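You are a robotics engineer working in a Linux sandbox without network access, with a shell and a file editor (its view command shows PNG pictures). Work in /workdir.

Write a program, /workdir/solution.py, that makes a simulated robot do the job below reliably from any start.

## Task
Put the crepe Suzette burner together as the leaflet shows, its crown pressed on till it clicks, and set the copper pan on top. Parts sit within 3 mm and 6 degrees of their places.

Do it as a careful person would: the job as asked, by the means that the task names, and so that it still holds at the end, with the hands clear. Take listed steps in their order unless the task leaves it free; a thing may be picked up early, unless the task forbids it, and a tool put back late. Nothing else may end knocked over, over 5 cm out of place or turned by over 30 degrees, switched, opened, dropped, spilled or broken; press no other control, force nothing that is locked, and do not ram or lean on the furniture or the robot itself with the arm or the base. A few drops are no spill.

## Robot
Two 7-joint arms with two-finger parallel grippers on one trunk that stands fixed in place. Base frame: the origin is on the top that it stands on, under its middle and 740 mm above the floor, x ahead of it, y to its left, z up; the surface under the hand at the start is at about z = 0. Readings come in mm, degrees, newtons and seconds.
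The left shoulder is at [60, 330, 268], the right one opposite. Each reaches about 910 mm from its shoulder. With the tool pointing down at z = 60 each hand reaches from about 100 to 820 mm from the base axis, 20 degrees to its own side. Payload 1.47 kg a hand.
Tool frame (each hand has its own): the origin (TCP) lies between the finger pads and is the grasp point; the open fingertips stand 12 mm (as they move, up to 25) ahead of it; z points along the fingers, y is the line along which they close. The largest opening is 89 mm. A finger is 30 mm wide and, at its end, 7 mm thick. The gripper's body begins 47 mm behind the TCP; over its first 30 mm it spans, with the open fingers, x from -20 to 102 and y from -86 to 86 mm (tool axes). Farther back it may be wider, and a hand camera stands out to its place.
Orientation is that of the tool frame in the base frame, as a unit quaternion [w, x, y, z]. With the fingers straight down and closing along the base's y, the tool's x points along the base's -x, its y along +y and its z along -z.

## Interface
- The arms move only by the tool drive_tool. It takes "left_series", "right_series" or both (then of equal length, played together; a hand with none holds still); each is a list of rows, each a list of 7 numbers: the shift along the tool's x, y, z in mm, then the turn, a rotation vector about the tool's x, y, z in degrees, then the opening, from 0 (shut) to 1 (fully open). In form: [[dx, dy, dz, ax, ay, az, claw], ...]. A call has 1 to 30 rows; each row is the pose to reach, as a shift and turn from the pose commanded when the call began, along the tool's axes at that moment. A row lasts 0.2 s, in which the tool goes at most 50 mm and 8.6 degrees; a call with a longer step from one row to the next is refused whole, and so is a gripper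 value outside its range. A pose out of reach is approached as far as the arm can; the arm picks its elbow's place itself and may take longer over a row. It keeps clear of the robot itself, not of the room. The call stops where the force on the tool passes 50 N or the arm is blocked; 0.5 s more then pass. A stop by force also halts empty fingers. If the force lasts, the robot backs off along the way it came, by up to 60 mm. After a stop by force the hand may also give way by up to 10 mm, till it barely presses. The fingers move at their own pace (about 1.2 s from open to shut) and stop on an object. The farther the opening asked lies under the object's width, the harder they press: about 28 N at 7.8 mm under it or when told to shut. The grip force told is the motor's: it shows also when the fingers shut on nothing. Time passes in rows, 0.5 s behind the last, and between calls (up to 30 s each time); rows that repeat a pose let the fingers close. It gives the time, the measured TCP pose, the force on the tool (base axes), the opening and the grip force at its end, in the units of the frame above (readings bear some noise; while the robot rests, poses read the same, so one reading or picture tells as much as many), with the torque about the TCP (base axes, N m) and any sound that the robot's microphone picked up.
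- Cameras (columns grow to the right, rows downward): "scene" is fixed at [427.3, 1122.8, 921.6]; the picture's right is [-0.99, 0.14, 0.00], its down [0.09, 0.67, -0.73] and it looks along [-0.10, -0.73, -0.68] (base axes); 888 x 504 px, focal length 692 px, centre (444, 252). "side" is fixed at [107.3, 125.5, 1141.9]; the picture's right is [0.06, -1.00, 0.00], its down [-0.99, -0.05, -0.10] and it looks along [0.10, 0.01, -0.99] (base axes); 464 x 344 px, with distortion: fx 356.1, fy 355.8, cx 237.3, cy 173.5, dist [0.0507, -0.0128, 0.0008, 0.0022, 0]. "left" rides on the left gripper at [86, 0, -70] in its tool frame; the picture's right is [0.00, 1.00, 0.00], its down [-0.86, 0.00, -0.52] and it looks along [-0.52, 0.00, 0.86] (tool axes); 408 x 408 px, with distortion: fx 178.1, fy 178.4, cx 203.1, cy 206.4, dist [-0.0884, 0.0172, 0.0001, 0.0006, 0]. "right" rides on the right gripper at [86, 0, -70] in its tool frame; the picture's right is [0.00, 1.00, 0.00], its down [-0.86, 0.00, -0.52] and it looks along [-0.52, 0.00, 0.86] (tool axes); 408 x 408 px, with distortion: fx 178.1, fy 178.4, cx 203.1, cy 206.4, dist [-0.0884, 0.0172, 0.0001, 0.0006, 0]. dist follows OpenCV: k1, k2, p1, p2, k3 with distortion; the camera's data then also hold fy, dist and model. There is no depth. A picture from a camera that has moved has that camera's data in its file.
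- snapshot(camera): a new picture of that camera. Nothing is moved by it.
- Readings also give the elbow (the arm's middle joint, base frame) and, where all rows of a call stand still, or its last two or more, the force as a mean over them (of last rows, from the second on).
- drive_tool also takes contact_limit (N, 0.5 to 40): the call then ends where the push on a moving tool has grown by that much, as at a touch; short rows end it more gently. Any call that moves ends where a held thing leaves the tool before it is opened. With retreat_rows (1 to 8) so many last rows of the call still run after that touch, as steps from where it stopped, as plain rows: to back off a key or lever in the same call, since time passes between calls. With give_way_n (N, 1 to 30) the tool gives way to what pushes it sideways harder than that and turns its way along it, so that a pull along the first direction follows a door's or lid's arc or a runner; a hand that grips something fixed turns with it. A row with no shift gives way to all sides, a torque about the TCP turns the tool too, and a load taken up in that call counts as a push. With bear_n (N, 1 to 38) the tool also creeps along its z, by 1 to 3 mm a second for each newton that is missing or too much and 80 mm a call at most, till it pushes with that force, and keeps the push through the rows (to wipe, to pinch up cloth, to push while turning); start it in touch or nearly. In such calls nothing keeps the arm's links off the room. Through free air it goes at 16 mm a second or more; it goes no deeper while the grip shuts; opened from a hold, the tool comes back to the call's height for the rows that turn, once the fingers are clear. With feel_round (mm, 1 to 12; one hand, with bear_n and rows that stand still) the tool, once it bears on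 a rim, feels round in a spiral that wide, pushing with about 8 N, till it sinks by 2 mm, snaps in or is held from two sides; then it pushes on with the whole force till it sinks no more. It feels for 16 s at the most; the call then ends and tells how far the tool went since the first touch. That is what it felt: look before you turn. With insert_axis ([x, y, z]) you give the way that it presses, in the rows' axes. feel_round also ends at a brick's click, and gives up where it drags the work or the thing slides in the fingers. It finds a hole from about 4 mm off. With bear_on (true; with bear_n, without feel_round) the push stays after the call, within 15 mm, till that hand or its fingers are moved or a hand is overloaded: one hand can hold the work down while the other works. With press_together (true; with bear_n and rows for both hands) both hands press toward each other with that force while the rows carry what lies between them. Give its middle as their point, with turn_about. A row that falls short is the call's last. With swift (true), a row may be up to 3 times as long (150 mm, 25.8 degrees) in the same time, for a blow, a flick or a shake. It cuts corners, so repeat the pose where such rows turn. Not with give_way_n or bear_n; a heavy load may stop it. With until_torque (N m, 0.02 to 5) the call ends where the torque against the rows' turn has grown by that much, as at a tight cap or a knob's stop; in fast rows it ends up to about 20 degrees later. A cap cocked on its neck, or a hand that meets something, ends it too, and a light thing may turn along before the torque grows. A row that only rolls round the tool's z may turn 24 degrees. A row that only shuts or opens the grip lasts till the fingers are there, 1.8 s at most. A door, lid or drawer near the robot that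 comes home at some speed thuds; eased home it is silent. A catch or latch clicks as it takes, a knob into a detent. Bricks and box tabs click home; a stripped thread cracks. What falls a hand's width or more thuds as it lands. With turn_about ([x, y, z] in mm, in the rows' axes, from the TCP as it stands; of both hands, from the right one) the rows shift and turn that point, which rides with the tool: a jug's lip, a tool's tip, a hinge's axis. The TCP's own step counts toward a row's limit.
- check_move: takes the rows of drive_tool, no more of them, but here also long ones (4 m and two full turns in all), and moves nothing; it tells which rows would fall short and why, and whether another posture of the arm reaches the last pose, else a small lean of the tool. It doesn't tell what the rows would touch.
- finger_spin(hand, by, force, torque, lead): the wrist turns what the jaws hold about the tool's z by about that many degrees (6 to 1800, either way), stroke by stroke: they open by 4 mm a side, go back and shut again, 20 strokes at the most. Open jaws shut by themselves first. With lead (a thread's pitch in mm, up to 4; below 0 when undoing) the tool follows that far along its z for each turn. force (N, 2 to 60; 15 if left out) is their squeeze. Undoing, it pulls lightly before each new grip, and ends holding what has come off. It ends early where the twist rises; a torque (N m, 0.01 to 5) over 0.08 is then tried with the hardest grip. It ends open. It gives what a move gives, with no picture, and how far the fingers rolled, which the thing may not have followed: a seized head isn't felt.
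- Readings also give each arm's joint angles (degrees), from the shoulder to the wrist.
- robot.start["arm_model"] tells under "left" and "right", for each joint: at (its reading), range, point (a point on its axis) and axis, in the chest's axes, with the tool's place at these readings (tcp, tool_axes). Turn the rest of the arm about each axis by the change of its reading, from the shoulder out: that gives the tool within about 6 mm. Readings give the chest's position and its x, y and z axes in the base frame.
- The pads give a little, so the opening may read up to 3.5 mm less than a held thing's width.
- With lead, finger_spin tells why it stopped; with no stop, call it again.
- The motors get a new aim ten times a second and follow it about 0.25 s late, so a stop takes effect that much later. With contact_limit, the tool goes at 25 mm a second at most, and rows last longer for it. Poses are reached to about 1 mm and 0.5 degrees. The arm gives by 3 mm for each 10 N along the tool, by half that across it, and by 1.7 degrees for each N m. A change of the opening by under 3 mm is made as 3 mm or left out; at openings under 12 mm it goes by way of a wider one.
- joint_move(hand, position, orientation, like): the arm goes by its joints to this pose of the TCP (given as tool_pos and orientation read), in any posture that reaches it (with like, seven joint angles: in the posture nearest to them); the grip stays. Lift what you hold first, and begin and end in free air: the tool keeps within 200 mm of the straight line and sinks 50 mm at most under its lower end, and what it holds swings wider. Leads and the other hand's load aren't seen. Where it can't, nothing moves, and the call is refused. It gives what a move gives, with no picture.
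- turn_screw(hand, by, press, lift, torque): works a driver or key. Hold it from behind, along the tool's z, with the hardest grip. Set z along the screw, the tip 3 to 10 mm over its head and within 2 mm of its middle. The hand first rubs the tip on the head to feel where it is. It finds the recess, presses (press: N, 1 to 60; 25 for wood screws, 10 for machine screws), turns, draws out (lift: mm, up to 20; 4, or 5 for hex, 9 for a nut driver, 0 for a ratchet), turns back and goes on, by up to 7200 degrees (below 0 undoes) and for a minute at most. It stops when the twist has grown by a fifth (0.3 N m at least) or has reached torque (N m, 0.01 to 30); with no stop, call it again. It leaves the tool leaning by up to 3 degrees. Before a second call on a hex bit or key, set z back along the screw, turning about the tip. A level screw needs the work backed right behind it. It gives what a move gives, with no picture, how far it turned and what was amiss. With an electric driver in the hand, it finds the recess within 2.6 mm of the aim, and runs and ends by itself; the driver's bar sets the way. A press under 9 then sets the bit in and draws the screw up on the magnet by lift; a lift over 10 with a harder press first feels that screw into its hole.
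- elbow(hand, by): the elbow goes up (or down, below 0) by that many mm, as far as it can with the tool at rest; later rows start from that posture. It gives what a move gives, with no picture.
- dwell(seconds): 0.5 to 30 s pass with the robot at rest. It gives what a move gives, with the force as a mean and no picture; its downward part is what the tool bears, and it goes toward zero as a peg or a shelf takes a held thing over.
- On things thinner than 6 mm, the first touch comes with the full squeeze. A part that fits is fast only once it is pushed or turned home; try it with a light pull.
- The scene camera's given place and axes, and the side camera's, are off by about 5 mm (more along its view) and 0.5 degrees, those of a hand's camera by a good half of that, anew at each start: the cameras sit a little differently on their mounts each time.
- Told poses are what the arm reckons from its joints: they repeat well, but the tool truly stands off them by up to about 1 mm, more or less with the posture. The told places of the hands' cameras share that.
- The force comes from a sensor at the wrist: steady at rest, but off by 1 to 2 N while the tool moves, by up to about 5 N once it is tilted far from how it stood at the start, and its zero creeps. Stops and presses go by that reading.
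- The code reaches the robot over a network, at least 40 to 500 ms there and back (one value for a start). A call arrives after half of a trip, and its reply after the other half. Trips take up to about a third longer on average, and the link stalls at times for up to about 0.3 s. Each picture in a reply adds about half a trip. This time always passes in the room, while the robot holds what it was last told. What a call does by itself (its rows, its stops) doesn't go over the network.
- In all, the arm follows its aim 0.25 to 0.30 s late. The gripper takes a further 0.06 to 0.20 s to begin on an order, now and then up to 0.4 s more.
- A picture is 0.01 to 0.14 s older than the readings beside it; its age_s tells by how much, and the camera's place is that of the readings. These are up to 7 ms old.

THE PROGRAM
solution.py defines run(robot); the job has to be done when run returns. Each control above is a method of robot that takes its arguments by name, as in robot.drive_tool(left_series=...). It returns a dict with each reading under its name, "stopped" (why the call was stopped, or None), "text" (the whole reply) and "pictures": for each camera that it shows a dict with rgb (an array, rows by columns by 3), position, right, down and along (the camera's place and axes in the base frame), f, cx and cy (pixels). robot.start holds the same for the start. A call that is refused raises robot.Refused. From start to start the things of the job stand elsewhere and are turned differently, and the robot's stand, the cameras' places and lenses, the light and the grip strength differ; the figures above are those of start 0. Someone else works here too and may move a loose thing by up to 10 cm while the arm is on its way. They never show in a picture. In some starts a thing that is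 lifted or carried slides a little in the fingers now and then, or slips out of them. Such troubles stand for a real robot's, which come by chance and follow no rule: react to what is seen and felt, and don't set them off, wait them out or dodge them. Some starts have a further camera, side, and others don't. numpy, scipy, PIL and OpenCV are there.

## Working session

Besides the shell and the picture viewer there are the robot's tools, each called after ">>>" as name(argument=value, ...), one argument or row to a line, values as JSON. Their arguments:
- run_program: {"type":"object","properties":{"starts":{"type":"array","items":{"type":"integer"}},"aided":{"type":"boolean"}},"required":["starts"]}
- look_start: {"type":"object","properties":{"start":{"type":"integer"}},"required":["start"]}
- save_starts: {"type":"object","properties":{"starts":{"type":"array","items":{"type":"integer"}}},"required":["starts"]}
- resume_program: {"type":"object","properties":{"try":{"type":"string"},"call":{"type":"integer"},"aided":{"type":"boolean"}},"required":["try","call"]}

Start 0 reads:
time: 0.0
left_tool_pos: [370.3, 384.6, 307.0]
left_orientation: [0.0, 0.001, 1.0, 0.0]
left_force: [0.0, 0.0, 0.0]
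left_torque: [0.0, 0.0, 0.0]
left_finger_gap: 88.8
left_grip_force: 0.0
left_joint angles: [-34.0, -34.3, 18.2, 133.1, 10.3, 80.0, 159.3]
left_elbow: [-34.0, 247.1, 538.0]
right_tool_pos: [390.8, 29.0, 302.7]
right_orientation: [0.0, 0.0, 1.0, 0.0]
right_force: [0.0, 0.0, 0.0]
right_torque: [0.0, 0.0, 0.0]
right_finger_gap: 88.8
right_grip_force: 0.1
right_joint angles: [-8.8, 3.1, 57.5, 102.7, -2.7, 75.7, -130.6]
right_elbow: [109.8, -292.9, 559.0]
chest position: [0.2, -0.0, 267.9]
chest axes: [[1.0, 0.0, 0.0], [0.0, 1.0, 0.0], [0.0, 0.0, 1.0]]
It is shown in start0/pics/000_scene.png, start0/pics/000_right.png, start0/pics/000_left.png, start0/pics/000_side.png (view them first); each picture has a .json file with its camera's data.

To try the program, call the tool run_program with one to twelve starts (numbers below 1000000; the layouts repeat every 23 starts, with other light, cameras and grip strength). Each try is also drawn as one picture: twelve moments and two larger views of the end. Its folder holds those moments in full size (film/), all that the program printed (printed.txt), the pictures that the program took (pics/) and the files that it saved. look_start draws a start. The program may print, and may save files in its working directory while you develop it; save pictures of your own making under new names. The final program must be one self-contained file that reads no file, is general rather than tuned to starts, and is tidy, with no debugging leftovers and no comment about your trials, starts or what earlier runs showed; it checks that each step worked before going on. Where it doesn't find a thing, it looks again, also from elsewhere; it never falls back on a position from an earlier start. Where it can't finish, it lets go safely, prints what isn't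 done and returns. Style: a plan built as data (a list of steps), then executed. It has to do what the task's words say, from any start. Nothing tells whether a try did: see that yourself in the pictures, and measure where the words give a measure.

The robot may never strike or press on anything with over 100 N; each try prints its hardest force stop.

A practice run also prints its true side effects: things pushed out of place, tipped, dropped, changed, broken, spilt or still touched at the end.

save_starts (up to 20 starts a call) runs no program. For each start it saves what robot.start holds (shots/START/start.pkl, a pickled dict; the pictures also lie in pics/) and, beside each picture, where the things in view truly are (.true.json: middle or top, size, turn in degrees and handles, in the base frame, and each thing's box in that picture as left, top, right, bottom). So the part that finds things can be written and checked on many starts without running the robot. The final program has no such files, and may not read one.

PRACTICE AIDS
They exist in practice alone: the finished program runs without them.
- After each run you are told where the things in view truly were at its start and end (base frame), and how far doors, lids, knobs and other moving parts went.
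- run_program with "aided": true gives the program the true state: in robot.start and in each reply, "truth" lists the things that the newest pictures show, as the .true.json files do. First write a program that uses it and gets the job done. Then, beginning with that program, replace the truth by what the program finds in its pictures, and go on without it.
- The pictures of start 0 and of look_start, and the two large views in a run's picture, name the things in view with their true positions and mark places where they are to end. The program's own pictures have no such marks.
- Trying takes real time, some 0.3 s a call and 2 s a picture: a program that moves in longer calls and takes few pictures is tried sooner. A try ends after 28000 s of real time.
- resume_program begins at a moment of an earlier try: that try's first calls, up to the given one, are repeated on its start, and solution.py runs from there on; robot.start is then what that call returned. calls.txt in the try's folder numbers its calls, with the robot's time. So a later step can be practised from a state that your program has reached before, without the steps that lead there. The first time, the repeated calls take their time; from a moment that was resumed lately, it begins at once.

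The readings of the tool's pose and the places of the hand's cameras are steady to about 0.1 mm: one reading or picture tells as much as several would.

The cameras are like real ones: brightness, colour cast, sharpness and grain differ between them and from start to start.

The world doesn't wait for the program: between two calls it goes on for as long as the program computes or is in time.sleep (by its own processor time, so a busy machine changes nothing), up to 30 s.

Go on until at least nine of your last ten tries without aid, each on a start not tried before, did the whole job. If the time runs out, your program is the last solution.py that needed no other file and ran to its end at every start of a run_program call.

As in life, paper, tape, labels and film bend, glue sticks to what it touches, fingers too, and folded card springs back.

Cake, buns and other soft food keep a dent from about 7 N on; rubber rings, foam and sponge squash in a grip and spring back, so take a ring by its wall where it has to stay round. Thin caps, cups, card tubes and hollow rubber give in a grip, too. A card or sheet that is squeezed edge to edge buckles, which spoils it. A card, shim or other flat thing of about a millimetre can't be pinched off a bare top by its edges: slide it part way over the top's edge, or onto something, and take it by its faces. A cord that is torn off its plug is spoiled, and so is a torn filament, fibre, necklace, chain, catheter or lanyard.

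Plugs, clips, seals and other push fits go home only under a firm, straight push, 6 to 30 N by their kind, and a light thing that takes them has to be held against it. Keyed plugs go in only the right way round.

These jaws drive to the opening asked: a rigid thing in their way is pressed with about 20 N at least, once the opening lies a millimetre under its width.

```bash
cd /workdir; ls -laR . | head -50; cat start0/pics/*.json
```

```text
.:
total 16
drwxr-xr-x  4 agent agent 4096 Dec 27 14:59 .
drwxr-xr-x 22 root  root  4096 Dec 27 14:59 ..
drwxr-xr-x  2 agent agent 4096 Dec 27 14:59 pics
drwxr-xr-x  3 agent agent 4096 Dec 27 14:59 start0

./pics:
total 8
drwxr-xr-x 2 agent agent 4096 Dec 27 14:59 .
drwxr-xr-x 4 agent agent 4096 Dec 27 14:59 ..

./start0:
total 12
drwxr-xr-x 3 agent agent 4096 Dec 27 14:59 .
drwxr-xr-x 4 agent agent 4096 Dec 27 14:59 ..
drwxr-xr-x 2 agent agent 4096 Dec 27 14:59 pics

./start0/pics:
total 1320
drwxr-xr-x 2 agent agent   4096 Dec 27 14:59 .
drwxr-xr-x 3 agent agent   4096 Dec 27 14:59 ..
-rw-r--r-- 1 agent agent    271 Jan  1  1970 000_left.json
-rw-r--r-- 1 agent agent 260565 Jan  1  1970 000_left.png
-rw-r--r-- 1 agent agent    271 Jan  1  1970 000_right.json
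-rw-r--r-- 1 agent agent 222809 Jan  1  1970 000_right.png
-rw-r--r-- 1 agent agent    195 Jan  1  1970 000_scene.json
-rw-r--r-- 1 agent agent 616047 Jan  1  1970 000_scene.png
-rw-r--r-- 1 agent agent    273 Jan  1  1970 000_side.json
-rw-r--r-- 1 agent agent 221118 Jan  1  1970 000_side.png
{"position": [283.6, 384.5, 377.0], "right": [0.0007, 1.0, 0.0003], "down": [0.8556, -0.0008, 0.5177], "along": [0.5177, -0.0001, -0.8556], "f": 178.1, "cx": 203.1, "cy": 206.4, "fy": 178.4, "dist": [-0.0884, 0.0172, 0.0001, 0.0006, 0], "model": "radial", "age_s": 0.045}{"position": [304.2, 28.3, 373.1], "right": [-0.0005, 1.0, -0.0011], "down": [0.8552, 0.0009, 0.5183], "along": [0.5183, -0.0007, -0.8552], "f": 178.1, "cx": 203.1, "cy": 206.4, "fy": 178.4, "dist": [-0.0884, 0.0172, 0.0001, 0.0006, 0], "model": "radial", "age_s": 0.038}{"position": [427.3, 1122.8, 921.6], "right": [-0.9904, 0.1381, 0.0], "down": [0.0938, 0.6727, -0.734], "along": [-0.1014, -0.7269, -0.6792], "f": 692.4, "cx": 444.0, "cy": 252.0, "age_s": 0.087}{"position": [107.3, 125.5, 1141.9], "right": [0.0552, -0.9985, 0.0], "down": [-0.9935, -0.0549, -0.1001], "along": [0.0999, 0.0055, -0.995], "f": 356.1, "cx": 237.3, "cy": 173.5, "fy": 355.8, "dist": [0.0507, -0.0128, 0.0008, 0.0022, 0], "model": "radial", "age_s": 0.067}
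```

View /workdir/start0/pics/000_scene.png

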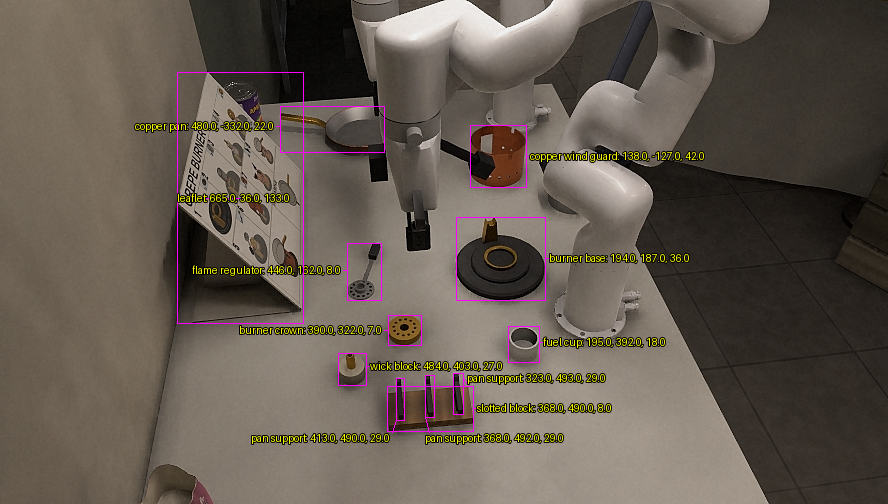

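View /workdir/start0/pics/000_right.png

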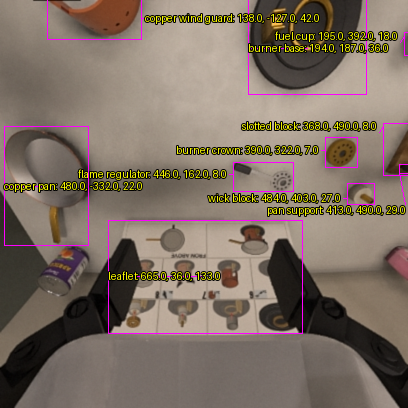

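View /workdir/start0/pics/000_left.png

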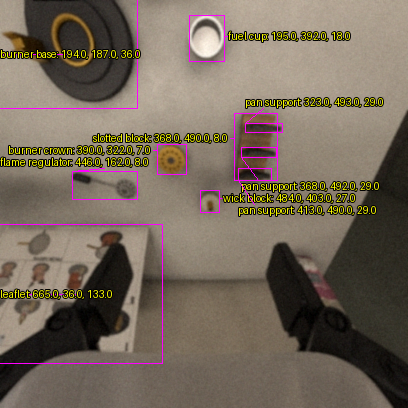

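View /workdir/start0/pics/000_side.png

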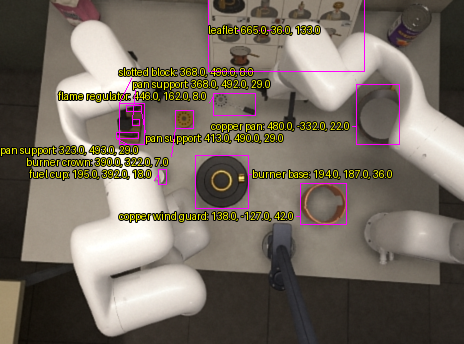

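>>> save_starts(
  starts=[0,1,2,3,4,5,6,7,8,9,10,11,12,13,14,15,16,17,18,19],
)

```text
shots/0: start.pkl, pics/000_scene.true.json, pics/000_right.true.json, pics/000_left.true.json, pics/000_side.true.json
shots/1: start.pkl, pics/000_scene.true.json, pics/000_right.true.json, pics/000_left.true.json, pics/000_side.true.json
shots/2: start.pkl, pics/000_scene.true.json, pics/000_right.true.json, pics/000_left.true.json, pics/000_side.true.json
shots/3: start.pkl, pics/000_scene.true.json, pics/000_right.true.json, pics/000_left.true.json, pics/000_side.true.json
shots/4: start.pkl, pics/000_scene.true.json, pics/000_right.true.json, pics/000_left.true.json, pics/000_side.true.json
shots/5: start.pkl, pics/000_scene.true.json, pics/000_right.true.json, pics/000_left.true.json, pics/000_side.true.json
shots/6: start.pkl, pics/000_scene.true.json, pics/000_right.true.json, pics/000_left.true.json, pics/000_side.true.json
shots/7: start.pkl, pics/000_scene.true.json, pics/000_right.true.json, pics/000_left.true.json, pics/000_side.true.json
shots/8: start.pkl, pics/000_scene.true.json, pics/000_right.true.json, pics/000_left.true.json, pics/000_side.true.json
shots/9: start.pkl, pics/000_scene.true.json, pics/000_right.true.json, pics/000_left.true.json, pics/000_side.true.json
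shots/10: start.pkl, pics/000_scene.true.json, pics/000_right.true.json, pics/000_left.true.json, pics/000_side.true.json
shots/11: start.pkl, pics/000_scene.true.json, pics/000_right.true.json, pics/000_left.true.json, pics/000_side.true.json
shots/12: start.pkl, pics/000_scene.true.json, pics/000_right.true.json, pics/000_left.true.json, pics/000_side.true.json
shots/13: start.pkl, pics/000_scene.true.json, pics/000_right.true.json, pics/000_left.true.json, pics/000_side.true.json
shots/14: start.pkl, pics/000_scene.true.json, pics/000_right.true.json, pics/000_left.true.json, pics/000_side.true.json
shots/15: start.pkl, pics/000_scene.true.json, pics/000_right.true.json, pics/000_left.true.json, pics/000_side.true.json
shots/16: start.pkl, pics/000_scene.true.json, pics/000_right.true.json, pics/000_left.true.json, pics/000_side.true.json
shots/17: start.pkl, pics/000_scene.true.json, pics/000_right.true.json, pics/000_left.true.json, pics/000_side.true.json
shots/18: start.pkl, pics/000_scene.true.json, pics/000_right.true.json, pics/000_left.true.json, pics/000_side.true.json
shots/19: start.pkl, pics/000_scene.true.json, pics/000_right.true.json, pics/000_left.true.json, pics/000_side.true.json
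```

>>> save_starts(
  starts=[20,21,22,23,24,25,26,27,28,29,30,31,32,33,34,35,36,37,38,39],
)

```text
shots/20: start.pkl, pics/000_scene.true.json, pics/000_right.true.json, pics/000_left.true.json, pics/000_side.true.json
shots/21: start.pkl, pics/000_scene.true.json, pics/000_right.true.json, pics/000_left.true.json, pics/000_side.true.json
shots/22: start.pkl, pics/000_scene.true.json, pics/000_right.true.json, pics/000_left.true.json, pics/000_side.true.json
shots/23: start.pkl, pics/000_scene.true.json, pics/000_right.true.json, pics/000_left.true.json, pics/000_side.true.json
shots/24: start.pkl, pics/000_scene.true.json, pics/000_right.true.json, pics/000_left.true.json, pics/000_side.true.json
shots/25: start.pkl, pics/000_scene.true.json, pics/000_right.true.json, pics/000_left.true.json, pics/000_side.true.json
shots/26: start.pkl, pics/000_scene.true.json, pics/000_right.true.json, pics/000_left.true.json, pics/000_side.true.json
shots/27: start.pkl, pics/000_scene.true.json, pics/000_right.true.json, pics/000_left.true.json, pics/000_side.true.json
shots/28: start.pkl, pics/000_scene.true.json, pics/000_right.true.json, pics/000_left.true.json, pics/000_side.true.json
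shots/29: start.pkl, pics/000_scene.true.json, pics/000_right.true.json, pics/000_left.true.json, pics/000_side.true.json
shots/30: start.pkl, pics/000_scene.true.json, pics/000_right.true.json, pics/000_left.true.json, pics/000_side.true.json
shots/31: start.pkl, pics/000_scene.true.json, pics/000_right.true.json, pics/000_left.true.json, pics/000_side.true.json
shots/32: start.pkl, pics/000_scene.true.json, pics/000_right.true.json, pics/000_left.true.json, pics/000_side.true.json
shots/33: start.pkl, pics/000_scene.true.json, pics/000_right.true.json, pics/000_left.true.json, pics/000_side.true.json
shots/34: start.pkl, pics/000_scene.true.json, pics/000_right.true.json, pics/000_left.true.json, pics/000_side.true.json
shots/35: start.pkl, pics/000_scene.true.json, pics/000_right.true.json, pics/000_left.true.json, pics/000_side.true.json
shots/36: start.pkl, pics/000_scene.true.json, pics/000_right.true.json, pics/000_left.true.json, pics/000_side.true.json
shots/37: start.pkl, pics/000_scene.true.json, pics/000_right.true.json, pics/000_left.true.json, pics/000_side.true.json
shots/38: start.pkl, pics/000_scene.true.json, pics/000_right.true.json, pics/000_left.true.json, pics/000_side.true.json
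shots/39: start.pkl, pics/000_scene.true.json, pics/000_right.true.json, pics/000_left.true.json, pics/000_side.true.json
```

```bash
cd /workdir; ls -R shots/0; nproc; free -g; python3 -V; python3 -c "
import pickle, pprint, cv2, scipy, numpy
print(cv2.__version__, scipy.__version__, numpy.__version__)
s=pickle.load(open('shots/0/start.pkl','rb'))
for k,v in s.items():
    if k=='pictures':
        for c,p in v.items(): print(c,{a:(b if a!='rgb' else b.shape) for a,b in p.items()})
    else: print(k, repr(v))
"; cat shots/0/pics/000_scene.true.json; pip list 2>/dev/null
```

```text
shots/0:
pics
start.pkl

shots/0/pics:
000_left.json
000_left.png
000_left.true.json
000_right.json
000_right.png
000_right.true.json
000_scene.json
000_scene.png
000_scene.true.json
000_side.json
000_side.png
000_side.true.json
2
               total        used        free      shared  buff/cache   available
Mem:               3           0           3           0           0           3
Swap:              0           0           0
Python 3.13.15
4.12.0 1.16.1 2.3.5
stopped None
text 'time: 0.0\nleft_tool_pos: [370.3, 384.6, 307.0]\nleft_orientation: [0.0, 0.001, 1.0, 0.0]\nleft_force: [0.0, 0.0, 0.0]\nleft_torque: [0.0, 0.0, 0.0]\nleft_finger_gap: 88.8\nleft_grip_force: 0.0\nleft_joint angles: [-34.0, -34.3, 18.2, 133.1, 10.3, 80.0, 159.3]\nleft_elbow: [-34.0, 247.1, 538.0]\nright_tool_pos: [390.8, 29.0, 302.7]\nright_orientation: [0.0, 0.0, 1.0, 0.0]\nright_force: [0.0, 0.0, 0.0]\nright_torque: [0.0, 0.0, 0.0]\nright_finger_gap: 88.8\nright_grip_force: 0.1\nright_joint angles: [-8.8, 3.1, 57.5, 102.7, -2.7, 75.7, -130.6]\nright_elbow: [109.8, -292.9, 559.0]\nchest position: [0.2, -0.0, 267.9]\nchest axes: [[1.0, 0.0, 0.0], [0.0, 1.0, 0.0], [0.0, 0.0, 1.0]]'
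time 0.0
left_tool_pos [370.3, 384.6, 307.0]
left_orientation [0.0, 0.001, 1.0, 0.0]
left_force [0.0, 0.0, 0.0]
left_torque [0.0, 0.0, 0.0]
left_finger_gap 88.8
left_grip_force 0.0
left_joint angles [-34.0, -34.3, 18.2, 133.1, 10.3, 80.0, 159.3]
left_elbow [-34.0, 247.1, 538.0]
right_tool_pos [390.8, 29.0, 302.7]
right_orientation [0.0, 0.0, 1.0, 0.0]
right_force [0.0, 0.0, 0.0]
right_torque [0.0, 0.0, 0.0]
right_finger_gap 88.8
right_grip_force 0.1
right_joint angles [-8.8, 3.1, 57.5, 102.7, -2.7, 75.7, -130.6]
right_elbow [109.8, -292.9, 559.0]
chest position [0.2, -0.0, 267.9]
chest axes [[1.0, 0.0, 0.0], [0.0, 1.0, 0.0], [0.0, 0.0, 1.0]]
scene {'position': array([ 427.3, 1122.8,  921.6]), 'right': array([-0.9904,  0.1381,  0.    ]), 'down': array([ 0.0938,  0.6727, -0.734 ]), 'along': array([-0.1014, -0.7269, -0.6792]), 'f': 692.4, 'cx': 444.0, 'cy': 252.0, 'age_s': 0.087, 'rgb': (504, 888, 3)}
right {'position': array([304.2,  28.3, 373.1]), 'right': array([-5.0e-04,  1.0e+00, -1.1e-03]), 'down': array([0.8552, 0.0009, 0.5183]), 'along': array([ 5.183e-01, -7.000e-04, -8.552e-01]), 'f': 178.1, 'cx': 203.1, 'cy': 206.4, 'fy': 178.4, 'dist': array([-0.0884,  0.0172,  0.0001,  0.0006,  0.    ]), 'model': 'radial', 'age_s': 0.038, 'rgb': (408, 408, 3)}
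left {'position': array([283.6, 384.5, 377. ]), 'right': array([7.e-04, 1.e+00, 3.e-04]), 'down': array([ 8.556e-01, -8.000e-04,  5.177e-01]), 'along': array([ 5.177e-01, -1.000e-04, -8.556e-01]), 'f': 178.1, 'cx': 203.1, 'cy': 206.4, 'fy': 178.4, 'dist': array([-0.0884,  0.0172,  0.0001,  0.0006,  0.    ]), 'model': 'radial', 'age_s': 0.045, 'rgb': (408, 408, 3)}
side {'position': array([ 107.3,  125.5, 1141.9]), 'right': array([ 0.0552, -0.9985,  0.    ]), 'down': array([-0.9935, -0.0549, -0.1001]), 'along': array([ 0.0999,  0.0055, -0.995 ]), 'f': 356.1, 'cx': 237.3, 'cy': 173.5, 'fy': 355.8, 'dist': array([ 0.0507, -0.0128,  0.0008,  0.0022,  0.    ]), 'model': 'radial', 'age_s': 0.067, 'rgb': (344, 464, 3)}
arm_model {'left': {'at': [-33.98, -34.32, 18.17, 133.13, 10.26, 80.0, 159.32], 'range': [[-175.0, 175.0], [-116.0, 118.0], [-175.0, 175.0], [-3.0, 181.0], [-175.0, 175.0], [-95.0, 178.0], [-175.0, 175.0]], 'point': [[60.0, 330.0, 0.0], [60.0, 330.0, 0.0], [-77.0, 237.7, 242.0], [-33.7, 247.1, 270.2], [299.3, 357.6, 285.7], [299.3, 357.6, 285.7], [370.4, 384.4, 188.7]], 'axis': [[0.0, 0.0, -1.0], [-0.5589, 0.8292, 0.0], [0.4675, 0.3151, -0.8259], [-0.3175, 0.9318, 0.1758], [-0.9217, -0.3468, 0.1738], [-0.3521, 0.936, 0.0004], [0.0003, -0.0003, 1.0]], 'slides': [False, False, False, False, False, False, False], 'tcp': [370.3, 384.5, 38.9], 'tool_axes': [[-1.0, 0.0011, 0.0003], [0.0011, 1.0, 0.0003], [-0.0003, 0.0003, -1.0]]}, 'right': {'at': [-8.75, 3.09, 57.55, 102.67, -2.74, 75.7, -130.59], 'range': [[-175.0, 175.0], [-116.0, 118.0], [-175.0, 175.0], [-3.0, 181.0], [-175.0, 175.0], [-95.0, 178.0], [-175.0, 175.0]], 'point': [[60.0, -330.0, 0.0], [60.0, -330.0, 0.0], [75.6, -332.4, 292.6], [110.1, -292.9, 291.1], [341.2, -28.7, 281.4], [341.2, -28.7, 281.4], [390.7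, 29.0, 184.4]], 'axis': [[0.0, 0.0, 1.0], [0.1522, 0.9884, 0.0], [0.0532, -0.0082, 0.9986], [-0.7511, 0.6586, 0.0454], [0.6303, 0.7359, -0.2473], [-0.7597, 0.6503, -0.0008], [0.0004, -0.0008, -1.0]], 'slides': [False, False, False, False, False, False, False], 'tcp': [390.8, 28.9, 34.6], 'tool_axes': [[-1.0, -0.0004, -0.0004], [-0.0004, 1.0, -0.0008], [0.0004, -0.0008, -1.0]]}}
{"time_s": 0.0, "things": [{"name": "burner base", "centre": [194.0, 187.0, 36.0], "size": [170.0, 170.0, 72.0], "yaw": 8.0, "tilt": 0, "foot_top_z": [0.0, 72.0], "box": [456, 217, 545, 300]}, {"name": "fuel cup", "centre": [195.0, 392.0, 18.0], "size": [50.0, 50.0, 36.0], "yaw": -125.0, "tilt": 0, "foot_top_z": [0.0, 36.0], "box": [508, 326, 539, 362]}, {"name": "wick block", "centre": [484.0, 403.0, 27.0], "size": [42.0, 42.0, 54.0], "yaw": 21.0, "tilt": 0, "foot_top_z": [0.0, 54.0], "box": [338, 353, 366, 385]}, {"name": "flame regulator", "centre": [446.0, 162.0, 8.0], "size": [50.0, 145.0, 15.0], "yaw": -18.0, "tilt": 0, "foot_top_z": [0.0, 15.0], "box": [347, 243, 381, 300]}, {"name": "copper wind guard", "centre": [138.0, -127.0, 42.0], "size": [120.0, 120.0, 84.0], "yaw": 14.0, "tilt": 0, "foot_top_z": [0.0, 84.0], "box": [470, 125, 526, 187]}, {"name": "pan support", "centre": [323.0, 493.0, 29.0], "size": [64.0, 8.0, 49.0], "yaw": -92.0, "tilt": 0, "foot_top_z": [4.0, 53.0], "box": [453, 373, 463, 414]}, {"name": "pan support", "centre": [368.0, 492.0, 29.0], "size": [64.0, 8.0, 49.0], "yaw": -92.0, "tilt": 0, "foot_top_z": [4.0, 53.0], "box": [425, 375, 434, 417]}, {"name": "pan support", "centre": [413.0, 490.0, 29.0], "size": [64.0, 8.0, 49.0], "yaw": -92.0, "tilt": 0, "foot_top_z": [4.0, 53.0], "box": [396, 378, 404, 420]}, {"name": "copper pan", "centre": [480.0, -332.0, 22.0], "size":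 [290.0, 180.0, 43.0], "yaw": -15.0, "tilt": 0, "foot_top_z": [0.0, 43.0], "box": [280, 106, 384, 152]}, {"name": "burner crown", "centre": [390.0, 322.0, 7.0], "size": [58.0, 58.0, 14.0], "yaw": -42.0, "tilt": 0, "foot_top_z": [0.0, 14.0], "box": [388, 315, 421, 345]}, {"name": "slotted block", "centre": [368.0, 490.0, 8.0], "size": [60.0, 130.0, 16.0], "yaw": -92.0, "tilt": 0, "foot_top_z": [0.0, 16.0], "box": [387, 386, 473, 431]}, {"name": "leaflet", "centre": [665.0, 36.0, 133.0], "size": [420.0, 193.0, 265.0], "yaw": -90.0, "tilt": 0, "foot_top_z": [0.0, 265.0], "box": [177, 72, 303, 323]}]}
```

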